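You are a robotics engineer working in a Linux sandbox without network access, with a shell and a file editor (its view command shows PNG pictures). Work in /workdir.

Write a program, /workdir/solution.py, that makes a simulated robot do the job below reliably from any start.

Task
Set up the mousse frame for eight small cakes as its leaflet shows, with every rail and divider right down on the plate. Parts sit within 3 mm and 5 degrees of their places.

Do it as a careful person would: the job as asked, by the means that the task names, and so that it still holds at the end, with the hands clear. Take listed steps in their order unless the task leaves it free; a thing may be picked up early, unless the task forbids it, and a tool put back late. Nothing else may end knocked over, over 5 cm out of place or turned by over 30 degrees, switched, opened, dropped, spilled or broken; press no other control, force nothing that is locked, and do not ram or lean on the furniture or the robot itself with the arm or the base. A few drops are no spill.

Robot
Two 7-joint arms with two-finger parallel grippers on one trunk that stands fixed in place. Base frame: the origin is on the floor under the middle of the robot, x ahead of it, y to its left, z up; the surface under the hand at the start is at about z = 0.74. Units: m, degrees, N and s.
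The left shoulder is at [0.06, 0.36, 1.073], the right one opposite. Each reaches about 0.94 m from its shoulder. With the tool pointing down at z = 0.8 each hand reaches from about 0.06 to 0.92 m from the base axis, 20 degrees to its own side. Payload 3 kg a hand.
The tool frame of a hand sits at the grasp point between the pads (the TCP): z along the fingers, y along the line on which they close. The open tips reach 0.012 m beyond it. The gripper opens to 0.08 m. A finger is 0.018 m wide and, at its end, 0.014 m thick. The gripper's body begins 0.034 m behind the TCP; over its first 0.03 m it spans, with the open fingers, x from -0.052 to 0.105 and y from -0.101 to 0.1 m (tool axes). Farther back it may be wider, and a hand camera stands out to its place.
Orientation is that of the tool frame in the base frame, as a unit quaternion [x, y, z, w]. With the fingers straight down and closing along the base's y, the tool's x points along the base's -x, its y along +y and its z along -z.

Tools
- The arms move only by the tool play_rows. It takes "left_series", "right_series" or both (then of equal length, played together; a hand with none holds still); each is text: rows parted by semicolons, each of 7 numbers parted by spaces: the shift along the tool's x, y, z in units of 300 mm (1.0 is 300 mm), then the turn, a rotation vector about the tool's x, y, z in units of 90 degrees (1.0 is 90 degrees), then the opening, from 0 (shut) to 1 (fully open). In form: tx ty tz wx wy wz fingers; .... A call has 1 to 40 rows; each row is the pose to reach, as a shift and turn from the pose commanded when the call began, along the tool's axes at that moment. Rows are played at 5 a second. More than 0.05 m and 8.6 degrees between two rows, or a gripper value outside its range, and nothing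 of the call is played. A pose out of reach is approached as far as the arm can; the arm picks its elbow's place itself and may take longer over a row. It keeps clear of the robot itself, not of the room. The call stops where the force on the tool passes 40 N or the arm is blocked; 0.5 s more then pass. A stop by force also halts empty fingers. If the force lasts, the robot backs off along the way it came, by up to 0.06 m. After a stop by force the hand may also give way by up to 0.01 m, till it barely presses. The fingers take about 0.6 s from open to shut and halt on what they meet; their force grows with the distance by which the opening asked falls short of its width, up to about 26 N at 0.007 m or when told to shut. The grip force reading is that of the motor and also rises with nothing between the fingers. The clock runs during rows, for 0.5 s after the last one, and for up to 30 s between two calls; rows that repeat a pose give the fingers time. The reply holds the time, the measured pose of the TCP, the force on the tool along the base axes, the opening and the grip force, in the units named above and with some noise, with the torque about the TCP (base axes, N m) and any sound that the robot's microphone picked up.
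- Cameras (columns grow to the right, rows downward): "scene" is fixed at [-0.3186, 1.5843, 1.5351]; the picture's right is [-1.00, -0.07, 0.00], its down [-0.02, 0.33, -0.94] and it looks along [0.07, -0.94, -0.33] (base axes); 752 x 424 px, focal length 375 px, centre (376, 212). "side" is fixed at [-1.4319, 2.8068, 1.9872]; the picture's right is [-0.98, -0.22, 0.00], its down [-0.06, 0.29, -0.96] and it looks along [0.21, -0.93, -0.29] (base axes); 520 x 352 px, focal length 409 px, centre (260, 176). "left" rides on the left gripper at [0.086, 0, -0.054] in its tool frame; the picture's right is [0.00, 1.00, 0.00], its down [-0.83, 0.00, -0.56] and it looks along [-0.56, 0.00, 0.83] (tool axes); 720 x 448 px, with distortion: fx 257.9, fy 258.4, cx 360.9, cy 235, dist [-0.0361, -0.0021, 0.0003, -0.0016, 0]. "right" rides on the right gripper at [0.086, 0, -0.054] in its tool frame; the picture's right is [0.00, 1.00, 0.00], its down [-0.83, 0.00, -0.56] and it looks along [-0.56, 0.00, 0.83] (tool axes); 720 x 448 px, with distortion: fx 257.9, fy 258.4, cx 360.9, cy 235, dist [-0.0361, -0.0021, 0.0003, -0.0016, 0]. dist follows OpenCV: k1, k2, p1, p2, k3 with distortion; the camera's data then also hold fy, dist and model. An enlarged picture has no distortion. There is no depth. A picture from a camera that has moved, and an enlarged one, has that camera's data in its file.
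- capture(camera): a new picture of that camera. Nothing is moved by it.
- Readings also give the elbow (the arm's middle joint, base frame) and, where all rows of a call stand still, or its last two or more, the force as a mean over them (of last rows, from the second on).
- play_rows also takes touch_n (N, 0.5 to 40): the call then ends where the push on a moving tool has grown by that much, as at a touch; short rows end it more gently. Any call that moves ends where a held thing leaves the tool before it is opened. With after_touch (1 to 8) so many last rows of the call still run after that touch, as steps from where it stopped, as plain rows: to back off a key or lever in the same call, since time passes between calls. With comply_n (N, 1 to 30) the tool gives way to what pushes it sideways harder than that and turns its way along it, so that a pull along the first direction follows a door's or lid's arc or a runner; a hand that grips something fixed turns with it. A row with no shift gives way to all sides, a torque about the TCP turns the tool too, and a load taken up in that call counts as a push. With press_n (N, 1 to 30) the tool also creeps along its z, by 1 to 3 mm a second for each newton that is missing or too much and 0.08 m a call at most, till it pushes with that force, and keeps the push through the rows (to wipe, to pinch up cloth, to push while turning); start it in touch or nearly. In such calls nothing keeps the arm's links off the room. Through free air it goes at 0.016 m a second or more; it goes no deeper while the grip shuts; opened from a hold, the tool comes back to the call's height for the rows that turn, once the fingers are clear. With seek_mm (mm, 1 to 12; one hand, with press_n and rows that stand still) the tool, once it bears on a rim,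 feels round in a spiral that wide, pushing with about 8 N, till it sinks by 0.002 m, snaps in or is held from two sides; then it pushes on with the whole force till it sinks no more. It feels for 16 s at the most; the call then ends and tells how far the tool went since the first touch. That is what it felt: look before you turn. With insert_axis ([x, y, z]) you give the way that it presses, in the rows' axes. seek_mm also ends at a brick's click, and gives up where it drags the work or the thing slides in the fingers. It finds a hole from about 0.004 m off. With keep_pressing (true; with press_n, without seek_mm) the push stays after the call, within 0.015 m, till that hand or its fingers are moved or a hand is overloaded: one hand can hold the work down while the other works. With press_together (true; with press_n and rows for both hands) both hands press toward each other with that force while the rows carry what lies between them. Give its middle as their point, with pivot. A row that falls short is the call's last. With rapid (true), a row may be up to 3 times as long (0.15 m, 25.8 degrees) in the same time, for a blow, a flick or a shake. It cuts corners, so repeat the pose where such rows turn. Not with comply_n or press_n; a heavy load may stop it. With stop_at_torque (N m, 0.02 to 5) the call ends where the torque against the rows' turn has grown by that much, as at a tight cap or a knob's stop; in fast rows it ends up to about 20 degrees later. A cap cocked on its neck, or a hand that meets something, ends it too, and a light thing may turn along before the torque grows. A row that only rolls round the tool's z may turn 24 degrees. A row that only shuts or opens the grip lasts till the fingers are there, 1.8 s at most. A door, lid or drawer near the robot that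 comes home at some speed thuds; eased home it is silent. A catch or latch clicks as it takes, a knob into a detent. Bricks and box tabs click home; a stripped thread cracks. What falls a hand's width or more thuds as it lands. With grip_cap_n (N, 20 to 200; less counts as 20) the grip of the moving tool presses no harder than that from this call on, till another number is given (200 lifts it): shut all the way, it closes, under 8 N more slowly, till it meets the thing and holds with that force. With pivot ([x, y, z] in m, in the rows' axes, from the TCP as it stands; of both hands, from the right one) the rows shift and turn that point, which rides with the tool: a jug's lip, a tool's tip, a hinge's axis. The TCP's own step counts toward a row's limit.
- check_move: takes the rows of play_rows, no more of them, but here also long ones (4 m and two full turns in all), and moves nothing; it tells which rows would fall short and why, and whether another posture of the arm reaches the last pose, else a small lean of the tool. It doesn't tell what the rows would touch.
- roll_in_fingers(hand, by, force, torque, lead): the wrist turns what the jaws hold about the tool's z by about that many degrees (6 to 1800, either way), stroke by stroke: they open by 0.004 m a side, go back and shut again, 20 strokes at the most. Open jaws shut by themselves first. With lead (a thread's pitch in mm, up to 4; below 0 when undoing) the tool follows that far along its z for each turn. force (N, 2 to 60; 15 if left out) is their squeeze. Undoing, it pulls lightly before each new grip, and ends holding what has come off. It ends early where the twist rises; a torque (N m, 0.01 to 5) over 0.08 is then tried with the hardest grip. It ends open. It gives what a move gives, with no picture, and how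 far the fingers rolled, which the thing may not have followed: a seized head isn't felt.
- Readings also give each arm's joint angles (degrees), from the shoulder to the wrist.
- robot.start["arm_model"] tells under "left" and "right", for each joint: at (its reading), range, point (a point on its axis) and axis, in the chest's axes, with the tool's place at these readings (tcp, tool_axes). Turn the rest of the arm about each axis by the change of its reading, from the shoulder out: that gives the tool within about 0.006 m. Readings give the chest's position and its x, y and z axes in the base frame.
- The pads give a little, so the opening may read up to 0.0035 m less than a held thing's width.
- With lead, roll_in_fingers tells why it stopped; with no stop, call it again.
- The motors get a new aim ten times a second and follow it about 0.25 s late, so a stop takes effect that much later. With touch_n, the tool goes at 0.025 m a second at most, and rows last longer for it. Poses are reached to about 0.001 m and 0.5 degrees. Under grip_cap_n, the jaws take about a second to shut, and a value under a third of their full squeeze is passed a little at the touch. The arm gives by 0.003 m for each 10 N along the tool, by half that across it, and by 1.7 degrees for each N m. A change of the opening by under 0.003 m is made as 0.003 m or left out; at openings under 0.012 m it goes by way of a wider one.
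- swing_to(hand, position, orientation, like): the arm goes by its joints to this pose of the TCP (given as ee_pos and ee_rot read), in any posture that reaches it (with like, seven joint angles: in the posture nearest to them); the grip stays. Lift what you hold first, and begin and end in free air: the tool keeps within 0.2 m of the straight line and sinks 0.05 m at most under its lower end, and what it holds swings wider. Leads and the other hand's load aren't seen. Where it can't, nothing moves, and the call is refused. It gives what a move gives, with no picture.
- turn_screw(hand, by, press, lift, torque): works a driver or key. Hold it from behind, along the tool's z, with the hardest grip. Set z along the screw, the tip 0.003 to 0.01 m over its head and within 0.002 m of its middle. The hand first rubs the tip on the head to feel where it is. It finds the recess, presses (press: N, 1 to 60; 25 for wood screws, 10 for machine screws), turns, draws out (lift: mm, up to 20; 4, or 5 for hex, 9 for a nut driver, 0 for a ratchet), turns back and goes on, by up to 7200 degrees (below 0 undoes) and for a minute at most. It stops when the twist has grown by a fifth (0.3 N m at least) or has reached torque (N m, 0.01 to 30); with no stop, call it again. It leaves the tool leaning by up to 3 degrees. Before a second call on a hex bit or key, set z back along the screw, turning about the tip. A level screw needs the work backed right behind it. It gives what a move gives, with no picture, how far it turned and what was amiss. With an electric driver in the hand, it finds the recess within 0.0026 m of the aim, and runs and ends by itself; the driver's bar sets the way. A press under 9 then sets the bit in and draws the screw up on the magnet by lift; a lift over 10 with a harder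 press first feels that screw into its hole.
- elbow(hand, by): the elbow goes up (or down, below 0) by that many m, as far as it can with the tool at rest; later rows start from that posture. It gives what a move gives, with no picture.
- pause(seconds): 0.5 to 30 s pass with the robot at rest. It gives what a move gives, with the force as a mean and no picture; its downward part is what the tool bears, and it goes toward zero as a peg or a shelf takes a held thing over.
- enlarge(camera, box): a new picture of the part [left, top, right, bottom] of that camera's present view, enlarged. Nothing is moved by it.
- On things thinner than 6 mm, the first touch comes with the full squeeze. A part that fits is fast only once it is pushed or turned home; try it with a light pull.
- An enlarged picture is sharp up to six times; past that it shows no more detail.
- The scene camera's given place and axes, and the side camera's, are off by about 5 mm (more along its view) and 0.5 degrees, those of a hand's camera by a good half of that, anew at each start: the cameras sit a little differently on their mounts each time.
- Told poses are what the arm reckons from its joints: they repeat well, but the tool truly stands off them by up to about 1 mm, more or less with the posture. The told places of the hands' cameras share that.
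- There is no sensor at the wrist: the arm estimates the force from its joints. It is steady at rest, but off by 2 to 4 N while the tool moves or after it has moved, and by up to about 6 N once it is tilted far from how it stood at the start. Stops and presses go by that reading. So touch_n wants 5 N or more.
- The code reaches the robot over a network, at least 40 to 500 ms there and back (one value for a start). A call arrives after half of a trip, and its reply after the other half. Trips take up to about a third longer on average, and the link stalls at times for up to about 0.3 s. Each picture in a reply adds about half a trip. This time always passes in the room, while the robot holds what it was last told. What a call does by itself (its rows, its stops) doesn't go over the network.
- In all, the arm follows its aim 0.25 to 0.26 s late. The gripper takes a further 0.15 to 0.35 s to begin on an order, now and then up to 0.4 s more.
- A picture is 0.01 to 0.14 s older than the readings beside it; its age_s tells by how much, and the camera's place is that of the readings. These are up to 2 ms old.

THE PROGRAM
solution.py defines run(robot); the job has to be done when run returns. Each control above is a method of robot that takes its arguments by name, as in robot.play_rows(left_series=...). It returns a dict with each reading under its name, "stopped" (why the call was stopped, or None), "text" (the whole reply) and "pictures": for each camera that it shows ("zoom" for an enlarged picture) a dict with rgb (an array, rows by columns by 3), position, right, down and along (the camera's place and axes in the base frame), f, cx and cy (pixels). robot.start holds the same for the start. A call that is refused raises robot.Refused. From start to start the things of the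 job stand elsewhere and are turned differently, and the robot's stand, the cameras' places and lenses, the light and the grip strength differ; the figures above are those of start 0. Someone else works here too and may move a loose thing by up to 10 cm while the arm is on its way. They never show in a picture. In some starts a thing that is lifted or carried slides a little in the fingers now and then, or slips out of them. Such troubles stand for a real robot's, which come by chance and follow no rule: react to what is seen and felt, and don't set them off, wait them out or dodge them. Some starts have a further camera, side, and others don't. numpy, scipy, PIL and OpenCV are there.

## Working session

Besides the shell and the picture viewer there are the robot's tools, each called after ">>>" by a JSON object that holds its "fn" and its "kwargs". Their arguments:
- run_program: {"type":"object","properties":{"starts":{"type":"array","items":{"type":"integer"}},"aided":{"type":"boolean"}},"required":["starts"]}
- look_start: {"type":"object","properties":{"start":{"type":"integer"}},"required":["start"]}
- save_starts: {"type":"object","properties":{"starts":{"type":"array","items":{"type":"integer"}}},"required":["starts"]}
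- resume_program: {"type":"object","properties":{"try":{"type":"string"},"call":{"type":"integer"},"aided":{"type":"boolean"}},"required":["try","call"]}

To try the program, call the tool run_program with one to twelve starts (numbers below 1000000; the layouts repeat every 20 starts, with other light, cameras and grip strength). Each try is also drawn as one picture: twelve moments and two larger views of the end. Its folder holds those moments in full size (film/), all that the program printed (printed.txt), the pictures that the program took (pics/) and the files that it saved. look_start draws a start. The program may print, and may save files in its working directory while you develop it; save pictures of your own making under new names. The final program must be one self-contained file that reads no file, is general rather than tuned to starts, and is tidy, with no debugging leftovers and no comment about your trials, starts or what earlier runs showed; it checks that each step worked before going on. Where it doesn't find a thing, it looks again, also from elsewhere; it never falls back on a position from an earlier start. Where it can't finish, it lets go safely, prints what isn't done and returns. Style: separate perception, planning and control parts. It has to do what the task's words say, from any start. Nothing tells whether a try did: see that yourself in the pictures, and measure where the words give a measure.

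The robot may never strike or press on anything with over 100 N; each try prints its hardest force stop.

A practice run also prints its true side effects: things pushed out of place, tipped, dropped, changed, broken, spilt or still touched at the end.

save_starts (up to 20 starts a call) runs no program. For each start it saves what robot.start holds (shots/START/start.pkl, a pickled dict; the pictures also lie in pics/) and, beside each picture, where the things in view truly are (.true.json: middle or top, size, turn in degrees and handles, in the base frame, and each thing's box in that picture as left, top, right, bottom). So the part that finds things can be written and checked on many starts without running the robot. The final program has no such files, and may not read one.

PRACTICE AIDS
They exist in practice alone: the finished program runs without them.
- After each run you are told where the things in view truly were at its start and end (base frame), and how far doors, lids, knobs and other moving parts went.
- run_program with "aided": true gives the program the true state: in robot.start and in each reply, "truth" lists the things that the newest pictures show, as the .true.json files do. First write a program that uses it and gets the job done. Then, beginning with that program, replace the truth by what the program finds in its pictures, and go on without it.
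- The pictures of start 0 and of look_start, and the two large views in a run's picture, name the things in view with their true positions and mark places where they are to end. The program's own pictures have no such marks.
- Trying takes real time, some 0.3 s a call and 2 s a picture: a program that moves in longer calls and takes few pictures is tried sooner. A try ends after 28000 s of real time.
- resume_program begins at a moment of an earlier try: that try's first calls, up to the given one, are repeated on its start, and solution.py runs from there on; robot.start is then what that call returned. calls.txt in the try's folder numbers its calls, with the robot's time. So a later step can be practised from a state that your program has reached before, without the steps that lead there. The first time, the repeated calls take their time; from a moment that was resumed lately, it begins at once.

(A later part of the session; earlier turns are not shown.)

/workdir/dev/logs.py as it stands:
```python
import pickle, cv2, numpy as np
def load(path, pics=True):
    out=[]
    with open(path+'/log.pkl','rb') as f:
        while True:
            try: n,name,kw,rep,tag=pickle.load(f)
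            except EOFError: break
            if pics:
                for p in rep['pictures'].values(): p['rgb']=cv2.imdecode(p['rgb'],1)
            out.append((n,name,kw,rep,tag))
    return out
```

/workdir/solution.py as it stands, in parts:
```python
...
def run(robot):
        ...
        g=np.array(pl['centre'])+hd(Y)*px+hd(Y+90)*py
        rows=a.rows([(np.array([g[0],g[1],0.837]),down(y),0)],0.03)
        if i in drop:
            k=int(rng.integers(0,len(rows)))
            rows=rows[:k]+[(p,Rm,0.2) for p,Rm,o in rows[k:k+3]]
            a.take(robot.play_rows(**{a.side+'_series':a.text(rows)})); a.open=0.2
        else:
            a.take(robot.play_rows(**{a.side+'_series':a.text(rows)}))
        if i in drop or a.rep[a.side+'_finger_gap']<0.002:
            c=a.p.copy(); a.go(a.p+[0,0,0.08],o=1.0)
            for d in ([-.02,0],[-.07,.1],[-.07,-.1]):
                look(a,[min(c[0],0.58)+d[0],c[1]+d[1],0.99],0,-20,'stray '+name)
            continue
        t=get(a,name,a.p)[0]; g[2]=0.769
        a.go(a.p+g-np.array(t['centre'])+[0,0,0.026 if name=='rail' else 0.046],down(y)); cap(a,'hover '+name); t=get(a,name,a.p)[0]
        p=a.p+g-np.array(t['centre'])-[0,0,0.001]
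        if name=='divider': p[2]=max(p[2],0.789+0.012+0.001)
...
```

View /workdir/start0/pics/000_scene.png

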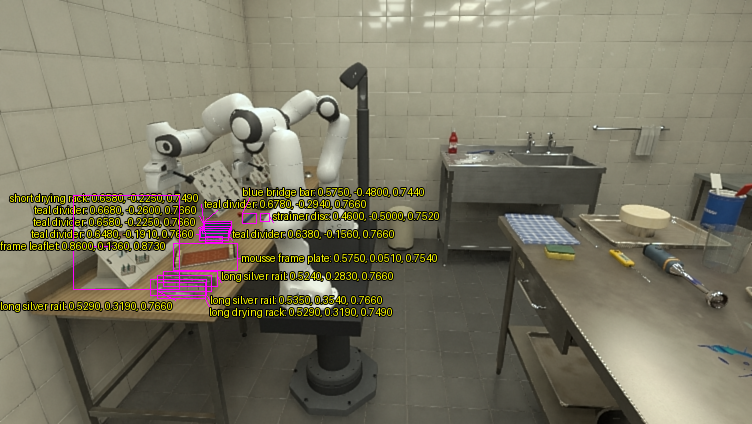

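```bash
mkdir -p /workdir/dev/src; cd /workdir/dev/src
cat > 1_geometry.py <<'E'
"""Sets up the mousse frame: three rails and five dividers, in the leaflet's order.

The sections are geometry, models of the things, perception, planning, control
and the job itself. Lengths are in metres, angles in radians, and poses are
4 x 4 matrices in the base frame unless a name says otherwise.
"""
import copy
import itertools

import cv2
import numpy as np
from scipy.spatial import cKDTree
from scipy.spatial.transform import Rotation

MM = 0.001
DEG = np.pi / 180
inv = np.linalg.inv
norm = np.linalg.norm


# ----------------------------------------------------------------------------
# Geometry
# ----------------------------------------------------------------------------

def pose_of(step):
    """Poses from steps (..., 6): a shift and a rotation vector."""
    step = np.array(step, float)
    pose = np.zeros(step.shape[:-1] + (4, 4))
    turns = Rotation.from_rotvec(step[..., 3:].reshape(-1, 3)).as_matrix()
    pose[..., :3, :3] = turns.reshape(step.shape[:-1] + (3, 3))
    pose[..., :3, 3] = step[..., :3]
    pose[..., 3, 3] = 1
    return pose


def step_of(pose):
    return np.r_[pose[:3, 3], Rotation.from_matrix(pose[:3, :3]).as_rotvec()]


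def shift(x=0.0, y=0.0, z=0.0):
    return pose_of([x, y, z, 0, 0, 0])


def turn(x=0.0, y=0.0, z=0.0):
    return pose_of([0, 0, 0, x, y, z])


def spread_of(*mm_and_degrees):
    return np.array(mm_and_degrees) * [MM, MM, MM, DEG, DEG, DEG]


def carried(pose, points):
    return points @ pose[:3, :3].T + pose[:3, 3]


def unit(vectors):
    return vectors / np.maximum(norm(vectors, axis=-1, keepdims=True), 1e-12)


def yaw_of(pose):
    return np.arctan2(pose[1, 0], pose[0, 0])


def wrapped(angle):
    return (angle + np.pi) % (2 * np.pi) - np.pi


def box(x, y, z):
    """The map from the cube [-1, 1]^3 to a box with these ranges in mm."""
    ranges = np.array([x, y, z]) * MM
    return shift(*ranges.mean(1)) @ np.diag([*np.ptp(ranges, axis=1) / 2, 1])


def hidden(points, eye, boxes):
    """Tells for each point whether a box stands between it and the eye."""
    half = norm(boxes[:, :3, :3], axis=1)
    to_cube = inv(boxes)[:, :3] * (half / (half - 0.4 * MM))[:, :, None]
    start = (to_cube @ np.append(eye, 1))[:, :, None]
    ray = to_cube[:, :, :3] @ (points - eye).T
    ray[np.abs(ray) < 1e-9] = 1e-9
    low, high = (-1 - start) / ray, (1 - start) / ray
    enters = np.minimum(low, high).max(1)
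    leaves = np.maximum(low, high).min(1)
    return ((enters < leaves) & (enters < 1) & (leaves > 0)).any(0)


def clearance(these, those):
    """The least gap between two sets of boxes, below zero where they overlap."""
    if not len(these) or not len(those):
        return np.inf
    a, b = np.broadcast_arrays(these[:, None], those[None])
    sides = np.concatenate([a[..., :3, :3], b[..., :3, :3]], -1)
    axes = unit(sides.swapaxes(-1, -2))
    crossed = np.cross(axes[..., :3, None, :], axes[..., None, 3:, :])
    axes = np.concatenate([axes, unit(crossed.reshape(*a.shape[:2], 9, 3))], -2)
    apart = np.abs(axes @ (a - b)[..., :3, 3:])[..., 0]
    gaps = apart - np.abs(axes @ sides).sum(-1)
    gaps[norm(axes, axis=-1) < 0.5] = -np.inf
    return gaps.max(-1).min()


E
cat > 2_models.py <<'E'
# ----------------------------------------------------------------------------
# Models of the things and of the hand (figures in mm)
# ----------------------------------------------------------------------------

EDGE, LINE, PLAIN, TEAL, RED = range(5)
X, Y, Z = np.eye(3)


class Shape:
    """Boxes that a thing fills, and sample points that tell how it looks.

    A sample is a row: place, direction of its edge, the outward normals of the
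    two faces there, cue and weight.
    """

    def __init__(self):
        self.samples = np.zeros((0, 14))
        self.boxes = np.zeros((0, 4, 4))

    points = property(lambda self: self.samples[:, :3])
    cues = property(lambda self: self.samples[:, 12].astype(int))
    weights = property(lambda self: self.samples[:, 13])

    def add_box(self, x, y, z):
        self.boxes = np.concatenate([self.boxes, [box(x, y, z)]])

    def add_edge(self, a, b, normal, other_normal, cue=EDGE, spacing=5.0):
        a, b = np.array(a, float), np.array(b, float)
        count = max(1, round(norm(b - a) / spacing))
        rows = [[*(a + (b - a) * (i + 0.5) / count) * MM, *unit(b - a),
                 *normal, *other_normal, cue, 1] for i in range(count)]
        self.samples = np.concatenate([self.samples, rows])

    def add_patch(self, xs, ys, zs, normal, cue):
        rows = [[*np.array(point) * MM, *X, *normal, *normal, cue, 1]
                for point in itertools.product(xs, ys, zs)]
        self.samples = np.concatenate([self.samples, rows])

    def add_prism(self, outline, across, axis, depths, spacing=5.0, foot=True):
        """Edges of an anticlockwise outline (across, z), drawn out along an axis."""
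        corners = np.array([u * across + v * Z for u, v in outline], float)
        sides = np.roll(corners, -1, 0) - corners
        normals = unit(np.cross(sides, np.cross(across, Z)))
        for i, (corner, side, normal) in enumerate(zip(corners, sides, normals)):
            if foot or i > 1:
                self.add_edge(corner + depths[0] * axis, corner + depths[1] * axis,
                              normal, normals[i - 1], spacing=spacing)
            if foot or i > 0:
                for depth, face in zip(depths, (-axis, axis)):
                    start = corner + depth * axis
                    self.add_edge(start, start + side, normal, face, spacing=spacing)

    def add_shape(self, shape, pose):
        samples = shape.samples.copy()
        samples[:, :12] = (samples[:, :12].reshape(-1, 3) @ pose[:3, :3].T).reshape(-1, 12)
        samples[:, :3] += pose[:3, 3]
        self.samples = np.concatenate([self.samples, samples])
        self.boxes = np.concatenate([self.boxes, pose @ shape.boxes])

    def add_comb(self, across, axis, depths, half, heights, slots, root, foot=True):
        """A wall with chamfered slots that reach from its top down to the root."""
        low, top = heights
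        outline = [(-half, low), (half, low), (half, top)]
        for u in sorted(slots, reverse=True):
            outline += [(u + 4.5, top), (u + 2.5, top - 3), (u + 2.5, root),
                        (u - 2.5, root), (u - 2.5, top - 3), (u - 4.5, top)]
        self.add_prism(outline + [(-half, top)], across, axis, depths, foot=foot)
        walls = [-half, *(u + side for u in sorted(slots) for side in (-2.5, 2.5)), half]
        blocks = [(span, (root, top)) for span in zip(walls[::2], walls[1::2])]
        for span, height in blocks + [((-half, half), (low, root))] * (root > low):
            self.add_box(*((span, depths) if across[0] else (depths, span)), height)


class Kind:
    """A rail or a divider: x along it, y through it, z up as it stands in the frame."""

    def __init__(self, name, half, notches, notches_up, cue, rack_half, comb, places):
        self.name, self.half, self.cue = name, half * MM, cue
        self.notches = np.array(notches) * MM
        blade = Shape()
        blade.add_comb(X, Y, (-2, 2), half, (-20, 20), notches, -0.5)
        walls = sorted([-half, half, *notches])
        middles = [a + (b - a) * k for a, b in zip(walls, walls[1:]) if b - a > 20
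                   for k in ((0.3, 0.5, 0.7) if b - a > 30 else (0.5,))]
        for side in (-1, 1):
            blade.add_patch(middles, [2 * side], [-11, 0, 11], side * Y, cue)
        if cue == TEAL:
            blade.add_patch(np.linspace(4 - half, half - 4, 12), [0], [-20], -Z, cue)
        self.shape = Shape()
        self.shape.add_shape(blade, turn(x=0 if notches_up else np.pi))
        self.rack = make_rack(rack_half, comb, places)
        self.in_rack = [shift(0, y * MM, 26 * MM) for y in places]
        self.full_rack = copy.copy(self.rack)
        for pose in self.in_rack:
            self.full_rack.add_shape(self.shape, pose)


def make_rack(half, comb, places):
    rack = Shape()
    rack.add_prism([(-half, 0), (half, 0), (half, 6), (-half, 6)], Y, X,
                   (-comb[1], comb[1]), spacing=8, foot=False)
    rack.add_box((-comb[1], comb[1]), (-half, half), (0, 6))
    for depths in (comb, (-comb[1], -comb[0])):
        rack.add_comb(Y, X, depths, half, (6, 18), places, 6, foot=False)
    return rack


def make_plate():
    """The plate: x along the rails, origin on the table under its middle."""
    plate = Shape()
    plate.add_prism([(-76, 0), (76, 0), (76, 9), (-76, 9)], Y, X, (-132, 132),
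                    spacing=12, foot=False)
    plate.add_box((-132, 132), (-76, 76), (0, 9))
    for side in (-1, 1):
        plate.add_comb(Y, X, sorted((106 * side, 121 * side)), 70, (9, 29),
                       (-52, 0, 52), 9, foot=False)
        stop = sorted((121 * side, 129 * side))
        plate.add_box(stop, (-70, 70), (9, 29))
        plate.add_edge((129 * side, -70, 29), (129 * side, 70, 29), Z, side * X)
    outlines = [(0, 0, 102, 70, EDGE)]
    outlines += [(x, y, 15.68, 17.68, LINE) for x in (-72, -24, 24, 72) for y in (-26, 26)]
    for x, y, dx, dy, cue in outlines:
        for side in (-1, 1):
            plate.add_edge((x + side * dx, y - dy + 2, 9.7), (x + side * dx, y + dy - 2, 9.7),
                           Z, Z, cue, spacing=7)
            plate.add_edge((x - dx + 2, y + side * dy, 9.7), (x + dx - 2, y + side * dy, 9.7),
                           Z, Z, cue, spacing=7)
    plate.add_patch(np.linspace(-96, 96, 9), (-63, -34, -18, 18, 34, 63), [9.7], Z, RED)
    return plate


def hand_boxes(opening):
    """Fingers, body, camera and wrist of a hand in its tool frame."""
    gap = opening / MM / 2
    fingers = [box(x, sorted(side * (gap + np.array(y))), z) for side in (-1, 1)
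               for x, y, z in (((-9, 9), (0, 14), (-9, 12)), ((-10, 10), (6, 21), (-19, -9)),
                               ((-11, 11), (12, 27), (-34, -19)))]
    return np.array(fingers + [
        box((-24, 24), (-101, 101), (-112, -34)), box((-52, -24), (-17, 17), (-82, -44)),
        box((66, 110), (-15, 15), (-84, -48)), box((24, 70), (-6, 6), (-100, -64)),
        box((-46, 46), (-46, 46), (-260, -112))])


RAIL = Kind("rail", 120, (-96, -48, 0, 48, 96), True, PLAIN, 54, (66, 78), (-36, 0, 36))
DIVIDER = Kind("divider", 68, (-52, 0, 52), False, TEAL, 90, (28, 40), (-72, -36, 0, 36, 72))
PLATE = make_plate()


E
cat > 3_perception.py <<'E'
# ----------------------------------------------------------------------------
# Perception: pictures, and fitting shapes to them
# ----------------------------------------------------------------------------

BINS = 8
BLURS = (5.0, 2.2, 1.0)
CHANCE = 0.35


def ramp(values, low, high):
    return np.clip((values - low) / (high - low), 0, 1)


def camera_pose(picture):
    pose = shift(*picture["position"])
    axes = np.stack([picture["right"], picture["down"], picture["along"]], 1)
    pose[:3, :3] = Rotation.from_matrix(axes).as_matrix()
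    return pose


class Camera:
    """A hand's camera: its place on the tool as told, and the correction to that."""

    def __init__(self, picture, tool):
        self.mount = inv(tool) @ camera_pose(picture)
        self.correction = np.eye(4)


class View:
    """An undistorted picture with maps of its edges and colours."""

    def __init__(self, picture, camera, opening):
        self.camera = camera
        self.told = camera_pose(picture)
        self.tool = self.told @ inv(camera.mount)
        self.boxes = self.tool @ hand_boxes(opening)
        self.lens = np.array([[picture["f"], 0, picture["cx"]],
                              [0, picture.get("fy", picture["f"]), picture["cy"]], [0, 0, 1]])
        rgb = np.asarray(picture["rgb"], np.float32)
        self.size = np.array(rgb.shape[1::-1])
        grid = cv2.initUndistortRectifyMap(
            self.lens, np.array(picture.get("dist", np.zeros(5)), float), None, self.lens,
            tuple(map(int, self.size)), cv2.CV_32FC1)
        self.rgb = cv2.remap(rgb, *grid, cv2.INTER_CUBIC, borderMode=cv2.BORDER_REPLICATE)
        self.smooth = cv2.GaussianBlur(self.rgb.clip(0, 255), (0, 0), 0.7)
        self._find_edges()
        self._maps = {}

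    @property
    def pose(self):
        return self.told @ self.camera.correction

    def _find_edges(self):
        """Thin colour edges, each with its direction and how distinct it is."""
        light = np.log(self.smooth + 20)
        gx, gy = (cv2.Scharr(light, -1, *order, scale=1 / 32) for order in ((1, 0), (0, 1)))
        xx, xy, yy = (gx * gx).mean(2), (gx * gy).mean(2), (gy * gy).mean(2)
        strength = np.sqrt((xx + yy + np.hypot(xx - yy, 2 * xy)) / 2)
        across = np.arctan2(2 * xy, xx - yy) / 2
        grain = np.percentile(strength, 35)
        self.faint, self.clear = 0.004 + 1.5 * grain, 0.022 + 2.5 * grain
        u, v = np.meshgrid(*(np.arange(n, dtype=np.float32) for n in self.size))
        crest = strength > self.faint
        for side in (-1, 1):
            crest &= strength >= cv2.remap(strength, u + side * np.cos(across),
                                           v + side * np.sin(across), cv2.INTER_LINEAR)
        self.edge_pixels = np.argwhere(crest)[:, ::-1]
        self.edge_angles = across[crest] + np.pi / 2
        self.edge_weights = ramp(strength[crest], self.faint, self.clear)

    def maps(self, level):
        """Evidence from 0 to 255: edges by direction, then plain, teal and red."""
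        if level not in self._maps:
            blur = BLURS[level]
            layers = []
            u, v = self.edge_pixels.T
            for angle in np.arange(BINS) * np.pi / BINS:
                off = np.abs(wrapped(2 * (self.edge_angles - angle))) / 2
                layer = np.zeros(self.size[::-1], np.float32)
                layer[v, u] = self.edge_weights * ramp(off, 28 * DEG, 14 * DEG)
                layers.append(cv2.GaussianBlur(layer, (0, 0), blur) * blur * 2.5)
            layer[v, u] = self.edge_weights
            plain = 1 - cv2.GaussianBlur(layer, (0, 0), 2.0) * 8
            red, green, blue = cv2.split(cv2.GaussianBlur(self.smooth, (0, 0), blur / 2) + 4)
            teal = ramp(np.sqrt(green * blue) / red, 1.05, 1.4)
            layers += [0.6 * plain * (1 - teal), teal, ramp(red / green, 1.55, 1.85)]
            stack = (np.clip(layers, 0, 1) * 255).astype(np.uint8)
            stack[:, [0, -1]] = stack[:, :, [0, -1]] = 255 * CHANCE
            self._maps[level] = stack
        return self._maps[level]

    def pixels(self, in_camera):
        scaled = in_camera @ self.lens.T
        return scaled[..., :2] / np.maximum(scaled[..., 2:], 1e-3)

    def project(self, points):
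        return self.pixels(carried(inv(self.pose), points))

    def lift(self, pixels, height):
        """The points at a height that these pixels show."""
        pose = self.pose
        rays = np.insert(pixels, 2, 1, axis=-1) @ (pose[:3, :3] @ inv(self.lens)).T
        reach = (height - pose[2, 3]) / np.minimum(rays[..., 2], -0.2)
        return pose[:3, 3] + rays * reach[..., None]

    def visible(self, shape, pose, boxes=()):
        """The samples of a shape that are in the picture and not covered."""
        points = carried(pose, shape.points)
        pixels = self.project(points)
        inside = ((pixels > 6) & (pixels < self.size - 7)).all(1)
        samples = shape.samples[inside & facing(shape.samples, carried(inv(pose), self.pose[:3, 3]))]
        covers = np.array([*self.boxes, *(pose @ shape.boxes), *boxes])
        return samples[~hidden(carried(pose, samples[:, :3]), self.pose[:3, 3], covers)]

    def evidence(self, samples, poses, level):
        """How well each sample agrees with the picture (0 to 1) at each of the poses."""
        matrix = (self.lens @ (inv(self.pose) @ poses)[:, :3]).astype(np.float32)
        samples = samples.astype(np.float32)
        at = matrix[:, :, :3] @ samples[:, :3].T + matrix[:, :, 3:]
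        along = matrix[:, :, :3] @ samples[:, 3:6].T
        u, v = (at[:, axis] / np.maximum(at[:, 2], 1e-3) for axis in (0, 1))
        angle = np.arctan2(along[:, 1] - v * along[:, 2], along[:, 0] - u * along[:, 2])
        cues = samples[:, 12].astype(int)
        layer = np.where(cues < PLAIN, np.rint(angle * BINS / np.pi).astype(int) % BINS,
                         BINS + cues - PLAIN)
        u = (u + 0.5).clip(0, self.size[0] - 1).astype(int)
        v = (v + 0.5).clip(0, self.size[1] - 1).astype(int)
        return self.maps(level)[layer, v, u] * np.float32(1 / 255)

    def segments(self, count=120):
        """The most distinct straight edges, as pairs of pixels."""
        finder = cv2.createLineSegmentDetector()
        image = self.smooth.clip(0, 255).astype(np.uint8)
        found = [finder.detect(np.ascontiguousarray(image[:, :, c]))[0] for c in (0, 2)]
        ends = np.concatenate([np.zeros((0, 1, 4))] + [f for f in found if f is not None])
        ends = ends.reshape(-1, 2, 2)
        run = ends[:, 1] - ends[:, 0]
        spots = ends[:, :1] + run[:, None] * np.linspace(0.05, 0.95, 12)[:, None]
        u, v = np.rint(spots).clip(0, self.size - 1).astype(int).T
        layer = np.rint(np.arctan2(run[:, 1], run[:, 0]) * BINS / np.pi).astype(int) % BINS
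        merit = (self.maps(2)[layer, v, u].mean(0) / 255) ** 2 * np.minimum(norm(run, axis=1), 80)
        best = np.argsort(-merit)[:count]
        return ends[best[merit[best] > 4]]

    def match(self, samples, camera_from_body, reach):
        """Looks across each edge sample for the nearest edge or line in the picture.

        Gives the pixels found, the directions searched and a weight for each.
        """
        pixels = self.pixels(carried(camera_from_body, samples[:, :3]))
        ahead = self.pixels(carried(camera_from_body, samples[:, :3] + samples[:, 3:6] * MM))
        along = unit(ahead - pixels)
        across = along[:, ::-1] * [1, -1]
        offsets = np.arange(-reach - 2, reach + 2.01, 0.5)
        spots = pixels[:, None] + offsets[:, None] * across[:, None]
        light = np.log(20 + sum(
            cv2.remap(self.smooth, (spots + k * along[:, None]).astype(np.float32), None,
                      cv2.INTER_CUBIC, borderMode=cv2.BORDER_REPLICATE).clip(0)
            for k in (-1.2, 0, 1.2)) / 3)
        edge = np.sqrt(((light[:, 4:-2] - light[:, 2:-4]) ** 2).mean(2))
        line = (2 * light[:, 3:-3] - light[:, 6:] - light[:, :-6])[:, :, 1:].mean(2) / 2
        signal = np.where(samples[:, 12:13] == LINE, line, edge)
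        before, middle, after = signal[:, :-2], signal[:, 1:-1], signal[:, 2:]
        offsets = offsets[4:-4]
        merit = ((middle >= before) & (middle > after)) * np.exp(-(offsets / reach) ** 2 * 1.5)
        merit *= ramp(middle, self.faint, 2 * self.clear)
        best = np.arange(len(samples)), merit.argmax(1)
        bend = np.maximum(2 * middle[best] - before[best] - after[best], 1e-6)
        offset = offsets[best[1]] + (0.25 * (after[best] - before[best]) / bend).clip(-0.25, 0.25)
        weight = ramp(middle[best], self.faint, self.clear) * (merit[best] > 0)
        return pixels + offset[:, None] * across, across, weight


def facing(samples, eyes):
    """Which samples lie on a side that is turned to the eye (in the shape's frame)."""
    rays = unit(eyes[..., None, :] - samples[:, :3])
    slant = np.maximum((rays * samples[:, 6:9]).sum(-1), (rays * samples[:, 9:12]).sum(-1))
    return slant > np.where(samples[:, 12] < PLAIN, 0.0, 0.3)


def support(views, shape, pose, boxes=()):
    """The mean evidence for a shape at a pose, and the number of samples in view."""
    evidence = np.concatenate([view.evidence(view.visible(shape, pose, boxes), pose[None], 2)[0]
                               for view in views])
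    return (float(evidence.mean()) if len(evidence) else 0.0), len(evidence)


def screen(views, shape, poses, keep, level=1, points=120):
    """The best of many rough poses, judged by a few samples, without near repeats."""
    samples = shape.samples[np.random.default_rng(0).permutation(len(shape.samples))[:points]]
    scores = np.zeros(len(poses))
    for first in range(0, len(poses), 2000):
        some = poses[first:first + 2000]
        for view in views:
            eyes = (inv(some) @ view.pose[:, 3])[:, :3].astype(np.float32)
            gain = view.evidence(samples, some, level) - CHANCE
            scores[first:first + 2000] += (gain * facing(samples.astype(np.float32), eyes)).sum(1)
    kept = []
    for pose in poses[np.argsort(-scores)[:30 * keep]]:
        if len(kept) < keep and not any(alike(pose, other) for other in kept):
            kept.append(pose)
    return kept


def alike(pose, other, distance=6 * MM, angle=6 * DEG):
    """Whether two poses of a thing that looks the same from both ends nearly agree."""
    relative = inv(other) @ pose
    return (norm(relative[:3, 3]) < distance
            and min(abs(relative[0, 0]), relative[2, 2]) > np.cos(angle))


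def climb(views, shape, pose, spread, boxes=(), levels=(1, 1, 2), crowd=60):
    """A random search round a pose that narrows step by step. Gives score and pose."""
    random = np.random.default_rng(1)
    for stage, level in enumerate(levels):
        seen = [view.visible(shape, pose, boxes) for view in views]
        for scale in 0.4 ** (stage + np.arange(3) / 3):
            steps = random.normal(size=(crowd, 6)) * spread * scale
            steps *= random.random((crowd, 6)) < 0.6
            steps[0] = 0
            poses = pose @ pose_of(steps)
            scores = sum((view.evidence(samples, poses, level) - CHANCE).sum(1)
                         for view, samples in zip(views, seen))
            pose = poses[scores.argmax()]
    mean, count = support(views, shape, pose, boxes)
    return (mean - CHANCE) * count, pose


def adjust(sightings, place, spread, reaches=(3, 2, 1.5)):
    """Least squares on the edges of several sightings, each a view and its samples.

    place(x) gives the pose of the thing in each view's camera; x is expected
    within spread of zero. Gives x and its covariance.
    """
    sightings = [(view, samples[samples[:, 12] < PLAIN]) for view, samples in sightings]
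    used = [i for i, (_, samples) in enumerate(sightings) if len(samples)]
    x, normal = np.zeros(len(spread)), np.eye(len(spread))

    def pixels(x):
        poses = place(x * spread)
        return np.concatenate([sightings[i][0].pixels(carried(poses[i], sightings[i][1][:, :3]))
                               for i in used])

    for reach in reaches if used else ():
        poses = place(x * spread)
        matches = [sightings[i][0].match(sightings[i][1], poses[i], reach) for i in used]
        found, across, weight = (np.concatenate(column) for column in zip(*matches))
        start = pixels(x)
        miss = ((found - start) * across).sum(1)
        slopes = np.stack([((pixels(x + 0.01 * axis) - start) * across).sum(1) / 0.01
                           for axis in np.eye(len(x))], 1)
        step = np.zeros(len(x))
        for tolerance in reach * np.array([0.6, 0.4, 0.3, 0.3]):
            trust = weight / (1 + ((miss - slopes @ step) / tolerance) ** 2)
            normal = slopes.T @ (slopes * trust[:, None]) + np.eye(len(x))
            step = np.linalg.solve(normal, slopes.T @ (trust * miss) - x)
        x = x + step
    return x * spread, inv(normal) * np.outer(spread, spread)


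def refine(views, shape, pose, spread, boxes=(), reaches=(3, 2, 1.5)):
    """The pose near a given one that fits the pictures' edges best."""
    sightings = [(view, view.visible(shape, pose, boxes)) for view in views]
    starts = [inv(view.pose) @ pose for view in views]
    step, _ = adjust(sightings, lambda x: starts @ pose_of(x), spread, reaches)
    return pose @ pose_of(step)


def laid_along(views, lines, table):
    """Poses on the table that put one of a shape's lines on an edge in a picture.

    A line is its direction, its offset to the side, its height and half its length.
    """
    steps = []
    for view in views:
        segments = view.segments()
        for direction, offset, height, half in lines:
            for a, b in view.lift(segments, table + height):
                slack = half - norm(b - a) / 2
                if -0.1 * half < slack < 0.85 * half:
                    along = unit(b - a)
                    yaw = np.arctan2(along[1], along[0]) - direction
                    middle = (a + b) / 2 - offset * np.cross(Z, along)
                    steps += [[*(middle + slide * along)[:2], table, 0, 0, yaw]
                              for slide in np.linspace(-slack, slack, 1 + int(abs(slack) / 0.004))]
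    return pose_of(np.reshape(steps, (-1, 6)))


def find_on_table(views, shape, lines, table, boxes=()):
    """Searches whole pictures for a thing that stands flat on the table."""
    rough = screen(views, shape, laid_along(views, lines, table), keep=8, points=200)
    fits = [climb(views, shape, pose, spread_of(4, 4, 1, 0, 0, 2), boxes, crowd=30)
            for pose in rough]
    if not fits:
        return None
    return refine(views, shape, max(fits, key=lambda fit: fit[0])[1],
                  spread_of(3, 3, 2, 0.05, 0.05, 2), boxes)


def find_plate(views, table, boxes=()):
    lines = [(direction, side * offset * MM, 9.7 * MM, half * MM) for side in (-1, 1)
             for direction, offset, half in ((0, 70, 102), (np.pi / 2, 102, 70))]
    return find_on_table(views, PLATE, lines, table, boxes)


def find_full_rack(views, kind, table, boxes=()):
    lines = [(0, pose[1, 3], 46 * MM, kind.half) for pose in kind.in_rack]
    return find_on_table(views, kind.full_rack, lines, table, boxes)


def calibrate(views, plates, boxes=()):
    """Fits a camera's seat on its hand so that all its views agree on the plate.

    plates holds the plate as each view showed it. Gives the plate's pose.
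    """
    camera, first = views[0].camera, plates[0]
    plates = [plate @ turn(z=np.pi * (plate[:3, 0] @ first[:3, 0] < 0)) for plate in plates]
    marks = PLATE.points[::20]
    seen = [inv(view.pose) @ plate for view, plate in zip(views, plates)]
    spread = np.r_[spread_of(5, 5, 5, 0.6, 0.6, 0.6), spread_of(20, 20, 10, 0.05, 0.05, 5)]

    def place(x):
        return [inv(view.told @ pose_of(x[:6])) @ first @ pose_of(x[6:]) for view in views]

    def misses(x):
        return np.concatenate([x] + [
            (view.pixels(carried(a, marks)) - view.pixels(carried(b, marks))).ravel()
            for view, a, b in zip(views, place(x * spread), seen)])

    rough = least_squares(misses, np.zeros(12), loss="soft_l1").x * spread
    camera.correction = pose_of(rough[:6])
    sightings = [(view, view.visible(PLATE, first @ pose_of(rough[6:]), boxes)) for view in views]
    fine = rough + adjust(sightings, lambda x: place(rough + x), spread)[0]
    camera.correction = pose_of(fine[:6])
    return first @ pose_of(fine[6:])


E
sed -i 's/^from scipy.spatial import cKDTree/from scipy.optimize import least_squares\nfrom scipy.spatial import cKDTree/' 1_geometry.py
cd ..; cat > build.sh <<'E'
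#!/bin/sh
# build.sh [dev]
cd /workdir/dev
cat src/*.py > sol.py
if [ "$1" = dev ]; then cat sol.py hook.py > ../solution.py; elif [ "$1" = final ]; then cp sol.py ../solution.py; fi
E
chmod +x build.sh; ./build.sh
cat > tb.py <<'E'
"""test bench helpers"""
import time, pickle, sys
from sol import *
from logs import load
def toolpose(rep,side):
    T=shift(*rep[side+'_ee_pos']); T[:3,:3]=Rotation.from_quat(rep[side+'_ee_rot']).as_matrix(); return T
class Log:
    def __init__(s,run):
        s.L=load('/workdir/runs/'+run,False); st=s.L[0][3]
        s.cam={k:Camera(st['pictures'][k],toolpose(st,k)) for k in ('left','right')}
        s.items=[]; gap={}
        for n,name,kw,rep,tag in s.L:
            for k in ('left','right'):
                if k+'_finger_gap' in rep: gap[k]=rep[k+'_finger_gap']
            if n:
                for k,p in rep['pictures'].items():
                    if k in gap: s.items.append(dict(n=n,tag=tag or '',side=k,pic=p,gap=gap[k],truth=rep.get('truth',[])))
    def get(s,tag,side=None): return [i for i in s.items if tag in i['tag'] and side in (None,i['side'])]
    def at(s,n): return [i for i in s.items if i['n']==n][0]
    def view(s,i):
        p=dict(i['pic']); p['rgb']=cv2.imdecode(p['rgb'],1); v=View(p,s.cam[i['side']],i['gap']); v.n=i['n']; return v
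def true(i,name): return [t for t in i['truth'] if name in t['name']]
def tpose(t,z=None,dy=0):
    c=list(t['centre']); c[2]=c[2] if z is None else z
    return shift(*c)@turn(z=(t['yaw']+dy)*DEG)
def err(pose,ref):
    r=inv(ref)@pose
    if r[0,0]<0: r=r@turn(z=np.pi)
    return step_of(r)/spread_of(1,1,1,1,1,1)
def fmt(a): return '['+' '.join('%5.1f'%x for x in a)+']'
def draw(v,items,sc=2,crop=None,gain=1.3,text=None):
    im=cv2.resize((v.rgb*gain).clip(0,255).astype(np.uint8)[:,:,::-1],None,fx=sc,fy=sc,interpolation=cv2.INTER_CUBIC)
    im=np.ascontiguousarray(im); allp=[]
    for shape,pose,boxes in items:
        S=v.visible(shape,pose,boxes); P=v.project(carried(pose,S[:,:3])); e=v.evidence(S,pose[None],2)[0]; allp.append(P)
        for p,q in zip(P,e):
            c=(p+0.5)*sc-0.5
            cv2.circle(im,(int(c[0]*16),int(c[1]*16)),int(16*1.1),(0,255,0) if q>0.45 else (255,0,255),-1,cv2.LINE_AA,4)
    if crop and sum(map(len,allp)):
        P=np.concatenate(allp); c=(P.min(0)+P.max(0))/2*sc; c=np.clip(c-np.array(crop)/2,0,np.array(im.shape[1::-1])-crop).astype(int)
        im=im[c[1]:c[1]+crop[1],c[0]:c[0]+crop[0]]
    elif crop: im=cv2.resize(im,crop)
    im=im[::-1,::-1].copy()
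    if text: cv2.putText(im,text,(5,20),0,0.6,(0,255,255),2)
    return im
def sheet(out,ims,cols):
    h=max(i.shape[0] for i in ims); w=max(i.shape[1] for i in ims); rows=(len(ims)+cols-1)//cols
    M=np.zeros((rows*h,cols*w,3),np.uint8)
    for k,im in enumerate(ims): M[k//cols*h:k//cols*h+im.shape[0],k%cols*w:k%cols*w+im.shape[1]]=im
    cv2.imwrite(out,M)
E
cat > t1.py <<'E'
from tb import *
print(len(PLATE.samples),len(RAIL.shape.samples),len(DIVIDER.shape.samples),len(RAIL.full_rack.samples),len(DIVIDER.full_rack.samples))
cal={}
for s in (1,2,12,13,15,16,17,18):
    G=Log('007_start%d'%s)
    it=G.get('survey','left')[0]; t=time.time(); v=G.view(it); t1=time.time()
    P=find_plate([v],0.74); ref=tpose(true(it,'plate')[0],0.74)
    print(s,'survey',fmt(err(P,ref)),support([v],PLATE,P),'%.2f %.2f'%(t1-t,time.time()-t1))
    its=G.get('calib','left'); vs=[G.view(i) for i in its]; t=time.time()
    ps=[find_plate([w],0.74) for w in vs]
    P=calibrate(vs,ps); print('   cal',fmt(step_of(G.cam['left'].correction)/spread_of(1,1,1,.1,.1,.1)),fmt(err(P,ref)),['%.2f'%support([w],PLATE,P)[0] for w in vs],'%.1f'%(time.time()-t))
    cal[s,'left']=G.cam['left'].correction
    o=[]
    for kind,name in ((RAIL,'long drying'),(DIVIDER,'short drying')):
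        t=time.time(); R=find_full_rack([v],kind,P[2,3]); o.append(R)
        tt=true(it,name)
        print('   ',name,fmt(err(R,tpose(tt[0],0.74,90))) if tt else None,support([v],kind.full_rack,R),'%.1f'%(time.time()-t))
    if s==1:
        sheet('a.png',[draw(vs[0],[(PLATE,P,())],4,(900,1300)),draw(vs[0],[(RAIL.full_rack,o[0],())],4,(900,1300))],2)
E
python t1.py
```

```text
764 436 266 1624 1786
1 survey [  1.0  -3.3   0.0   0.0   0.0  -0.4] (0.0, 0) 0.06 0.20
   cal [  2.2  -2.1  -1.0  -0.7   1.4  -0.7] [ -0.5  -0.4  -0.0   0.0   0.0  -0.4] ['0.00', '0.00', '0.00', '0.00'] 0.7
    long drying [  0.4  -2.5  -0.0   0.0   0.0   0.0] (0.0, 0) 0.2
    short drying [ -1.1   1.6  -0.0   0.0   0.0   0.2] (0.0, 0) 0.1
2 survey [ -4.0  -6.7   0.0   0.0   0.0   0.0] (0.0, 0) 0.03 0.16
   cal [  0.8   7.8  -1.5   3.5   4.4  -5.5] [  0.4   0.1   4.4  -0.0   0.0   0.8] ['0.00', '0.00', '0.00', '0.00'] 0.7
    long drying [ -3.5  -3.7   4.4   0.0   0.0   0.3] (0.0, 0) 0.2
    short drying [  3.7  -4.3   4.4   0.0   0.0   1.4] (0.0, 0) 0.1
12 survey [  0.1   2.7   0.0   0.0   0.0  -0.3] (0.0, 0) 0.03 0.16
   cal [ -2.6  -1.5   5.2   0.1   4.2 -14.8] [ -0.0   1.5  -5.1  -0.0   0.1   1.1] ['0.00', '0.00', '0.00', '0.00'] 0.6
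    long drying [ -0.9   1.8  -5.1   0.0   0.0   1.6] (0.0, 0) 0.2
    short drying None (0.0, 0) 0.1
13 survey [ -2.0  -0.8   0.0   0.0   0.0  -0.4] (0.0, 0) 0.03 0.15
   cal [ -2.3   0.9   1.6   1.4   1.2  -0.8] [  1.0   0.5  -1.1  -0.0   0.1  -0.6] ['0.00', '0.00', '0.00', '0.00'] 0.7
    long drying [ -0.4   3.8  -1.1   0.0   0.0   0.0] (0.0, 0) 0.2
    short drying [ -2.4   4.8  -1.1   0.0   0.0   0.6] (0.0, 0) 0.1
15 survey [ -2.2   2.0   0.0   0.0   0.0  -0.8] (0.0, 0) 0.03 0.16
   cal [ -1.6  -0.4   3.1   4.8   5.4  -2.3] [  0.3   0.0  -0.6  -0.0  -0.0  -0.2] ['0.00', '0.00', '0.00', '0.00'] 0.7
    long drying [ -1.8  -2.7  -0.6   0.0   0.0   0.5] (0.0, 0) 0.2
    short drying [  0.8   2.6  -0.6   0.0   0.0   0.8] (0.0, 0) 0.2
16 survey [ -1.5   0.6   0.0   0.0   0.0  -0.4] (0.0, 0) 0.03 0.16
   cal [  3.0   2.2  -0.8   2.0  -1.7   1.0] [ -0.7   1.7   1.4   0.0   0.1  -0.5] ['0.00', '0.00', '0.00', '0.00'] 0.6
    long drying [  4.5   1.2   1.4   0.0   0.0  -0.6] (0.0, 0) 0.2
    short drying [ -2.6  31.4   1.4   0.0   0.0  -0.8] (0.0, 0) 0.1
17 survey [ -0.0   1.1   0.0   0.0   0.0   0.6] (0.0, 0) 0.03 0.15
   cal [  0.7   0.4  -1.0   0.0  -2.8   2.6] [ -0.8   1.3   1.1   0.0  -0.0   0.2] ['0.00', '0.00', '0.00', '0.00'] 0.7
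    long drying [  1.7   1.1   1.1   0.0   0.0  -0.3] (0.0, 0) 0.2
    short drying [  2.3   0.1   1.1   0.0   0.0  -0.1] (0.0, 0) 0.1
18 survey [  1.3  -2.3   0.0   0.0   0.0   0.5] (0.0, 0) 0.03 0.16
   cal [ -8.7   2.1  -2.0   6.5  19.9 -34.6] [ -0.9   0.2   1.2   0.0  -0.0   4.5] ['0.00', '0.00', '0.00', '0.00'] 0.6
    long drying [ 40.5 -241.8   1.2   0.0   0.0 -31.7] (0.0, 0) 0.2
    short drying [ 28.7   1.6   1.2   0.0   0.0   3.8] (0.0, 0) 0.1
```

View /workdir/dev/a.png

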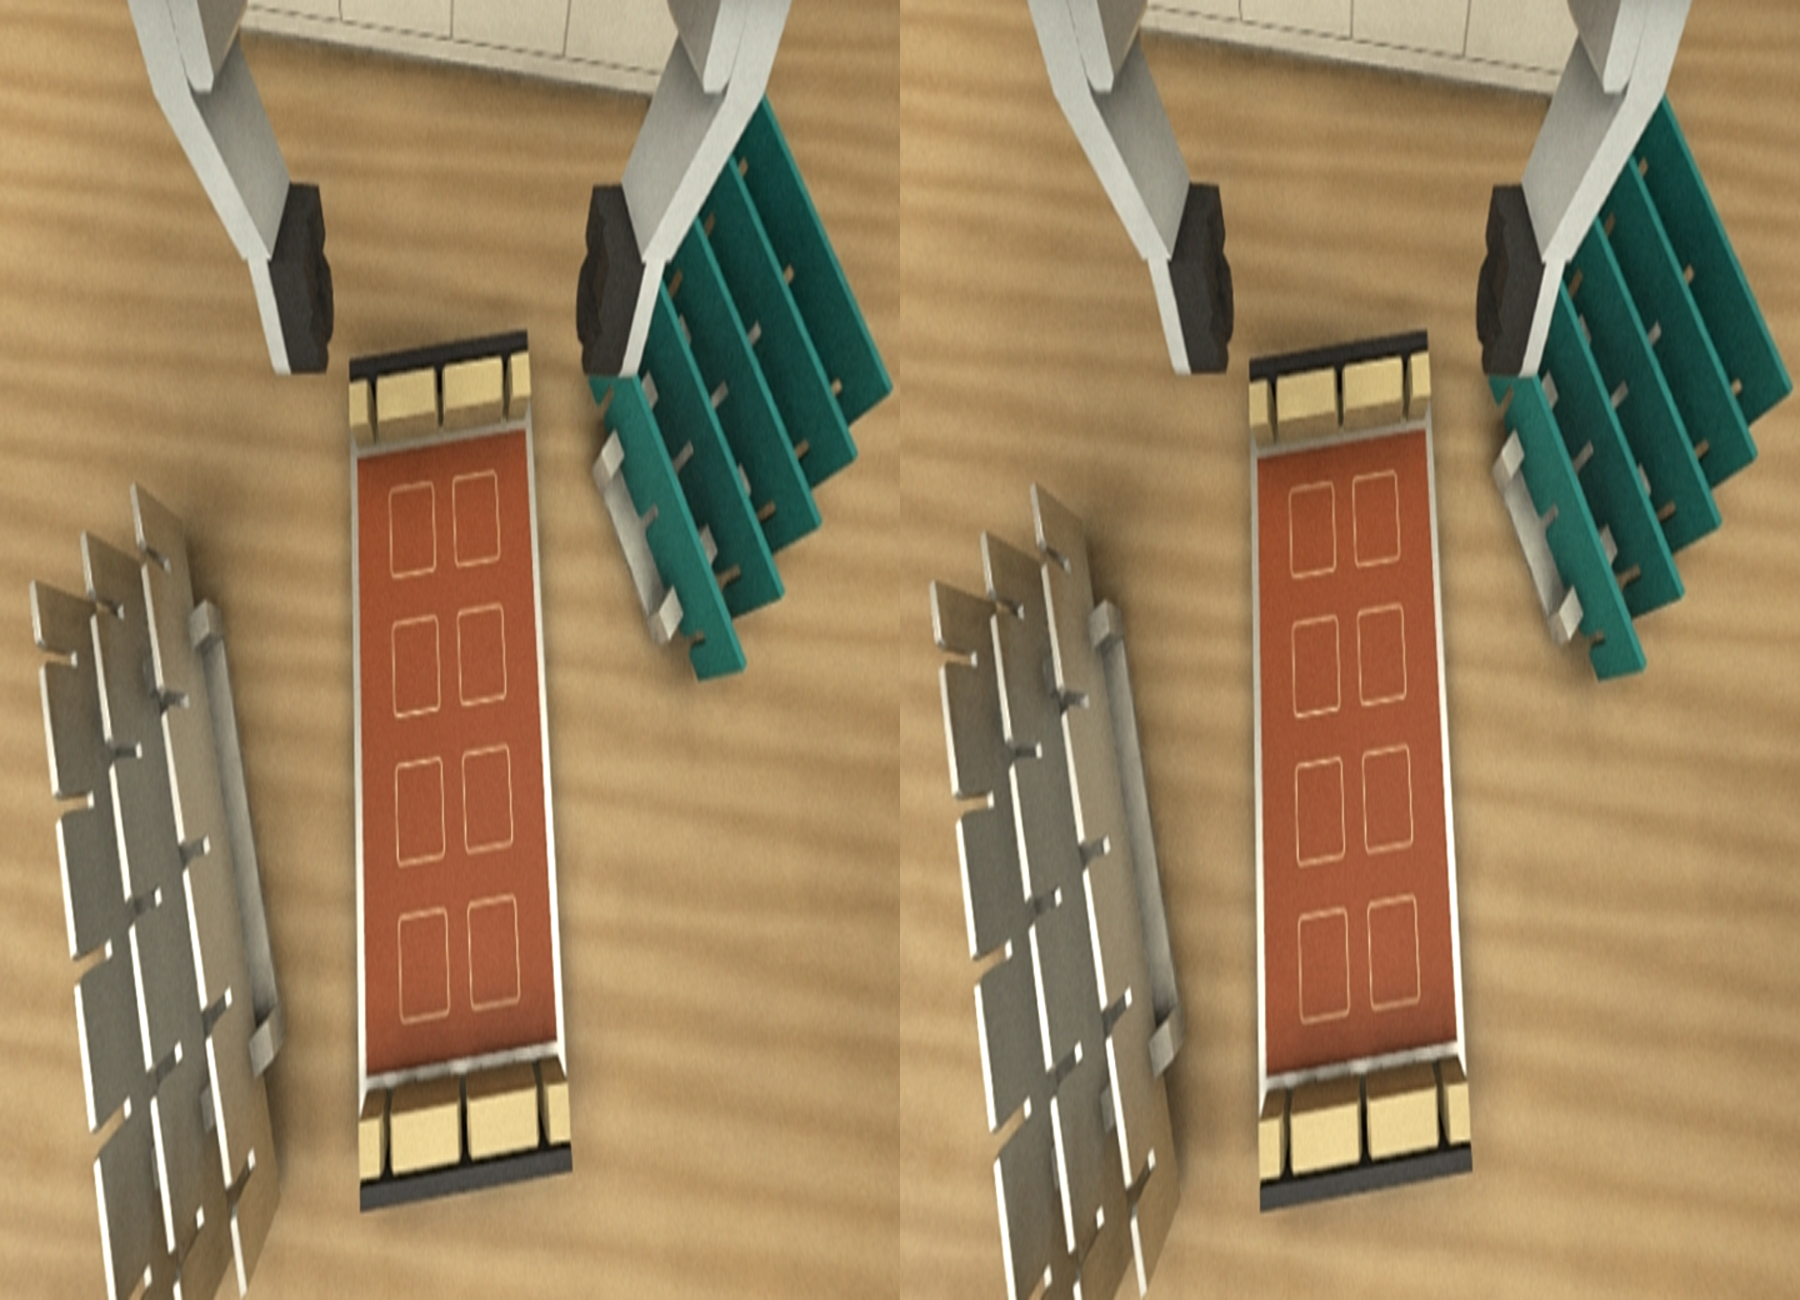

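```bash
cd /workdir/dev; sed -i 's/self.boxes = self.tool @ hand_boxes(opening)$/self.boxes = self.tool @ hand_boxes(opening)[:FINGER_BOXES + 1]/' src/3_perception.py; sed -i 's/^X, Y, Z = np.eye(3)/X, Y, Z = np.eye(3)\nFINGER_BOXES = 6/' src/2_models.py; ./build.sh; sed -i 's/(900,1300)/(760,1100)/g' t1.py; python t1.py
```

```text
764 436 266 1624 1786
1 survey [ -0.1  -3.7  -0.3   0.0   0.0  -0.5] (0.7150028347969055, 657) 0.05 0.22
   cal [  1.8  -3.6  -1.3  -3.8   1.8   0.8] [ -0.8  -0.6  -0.0   0.0  -0.0  -0.6] ['0.75', '0.79', '0.80', '0.74'] 0.8
    long drying [  0.7  -0.2  -0.3  -0.0   0.0  -0.0] (0.5327882766723633, 813) 0.2
    short drying [ -3.0  -1.9  -1.6  -0.0  -0.0   0.2] (0.6675088405609131, 894) 0.2
2 survey [ -3.5  -6.0   0.4   0.0   0.0   0.1] (0.7124810218811035, 646) 0.03 0.18
   cal [  2.9   3.6   1.4  -3.0  -2.0   4.9] [  0.7  -0.4  -0.2  -0.0   0.0  -0.5] ['0.71', '0.75', '0.72', '0.74'] 0.8
    long drying [  1.8  -0.2   0.3   0.0  -0.0  -0.6] (0.46294060349464417, 943) 0.2
    short drying [ -4.0  -3.7  -1.1  -0.0  -0.0  -0.2] (0.6582152843475342, 664) 0.1
12 survey [ -1.4   4.7  -3.0   0.0  -0.0  -0.4] (0.7885702252388, 644) 0.03 0.18
   cal [ -2.1  -1.6   4.0  -3.3   4.2 -27.9] [ -0.1   0.6  -4.1  -0.0   0.2   2.4] ['0.78', '0.80', '0.70', '0.68'] 0.7
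    long drying [ -6.3   3.5  -3.8   0.0  -0.0   2.0] (0.5641804337501526, 903) 0.2
    short drying None (0.662781834602356, 748) 0.2
13 survey [ -2.3  -0.6  -1.8   0.0   0.0  -0.5] (0.7031488418579102, 647) 0.03 0.17
   cal [ -2.1  -0.7   0.6  -3.5   0.4  -2.8] [  0.8   0.1  -0.5   0.0   0.0  -0.3] ['0.72', '0.73', '0.71', '0.75'] 0.7
    long drying [  0.1   0.6  -0.7   0.0  -0.0   0.1] (0.5177861452102661, 959) 0.2
    short drying [  0.9  -3.0  -2.4  -0.0   0.0   0.3] (0.6354071497917175, 243) 0.1
15 survey [ -1.7   0.7   1.9  -0.0   0.0  -0.7] (0.7430130839347839, 647) 0.03 0.17
   cal [ -0.7  -0.5   3.1   4.6   2.9   1.4] [  0.2   0.0  -0.7  -0.0   0.0  -0.7] ['0.77', '0.82', '0.79', '0.75'] 0.8
    long drying [ -0.6  -0.1  -0.7   0.0   0.0   0.0] (0.5162068605422974, 953) 0.2
    short drying [ -1.8  -4.0  -2.4  -0.0   0.0   0.4] (0.7158845663070679, 445) 0.2
16 survey [ -3.8  -0.2  -3.2  -0.0   0.0  -0.3] (0.7609323263168335, 636) 0.03 0.20
   cal [  1.5   2.3  -0.7   0.9   2.1  -0.3] [  0.0   1.1  -1.1   0.0   0.0  -0.2] ['0.79', '0.78', '0.76', '0.80'] 0.8
    long drying [  0.4   0.3  -1.2  -0.0  -0.0  -0.2] (0.4828810393810272, 906) 0.2
    short drying [ -0.5  -3.4  -3.6  -0.0  -0.0  -0.3] (0.7278629541397095, 238) 0.1
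17 survey [ -1.7   1.1  -1.9  -0.0   0.0   0.7] (0.700599193572998, 625) 0.03 0.19
   cal [  0.2  -0.4  -0.4  -1.4  -1.3   0.7] [ -0.8   1.3   0.5   0.0  -0.0   0.6] ['0.74', '0.77', '0.75', '0.72'] 0.8
    long drying [  0.9  -0.0   1.1   0.0  -0.0   0.5] (0.520478367805481, 910) 0.2
    short drying [  4.5  -4.6  -3.4  -0.0  -0.0  -0.1] (0.6969791054725647, 455) 0.1
18 survey [ -0.3  -0.1  -5.8  -0.0   0.0   0.5] (0.77607661485672, 647) 0.03 0.18
   cal [  0.2  -1.0  -3.6  -2.3  -4.4   6.5] [ -0.8   0.6  -1.3  -0.0   0.0  -0.3] ['0.79', '0.76', '0.82', '0.81'] 0.7
    long drying [ -6.6 422.1  -2.9   0.0  -0.0  80.5] (0.32969754934310913, 590) 0.2
    short drying [ -7.6  -3.0  -1.6  -0.0  -0.0  -0.9] (0.7189304828643799, 440) 0.1
```

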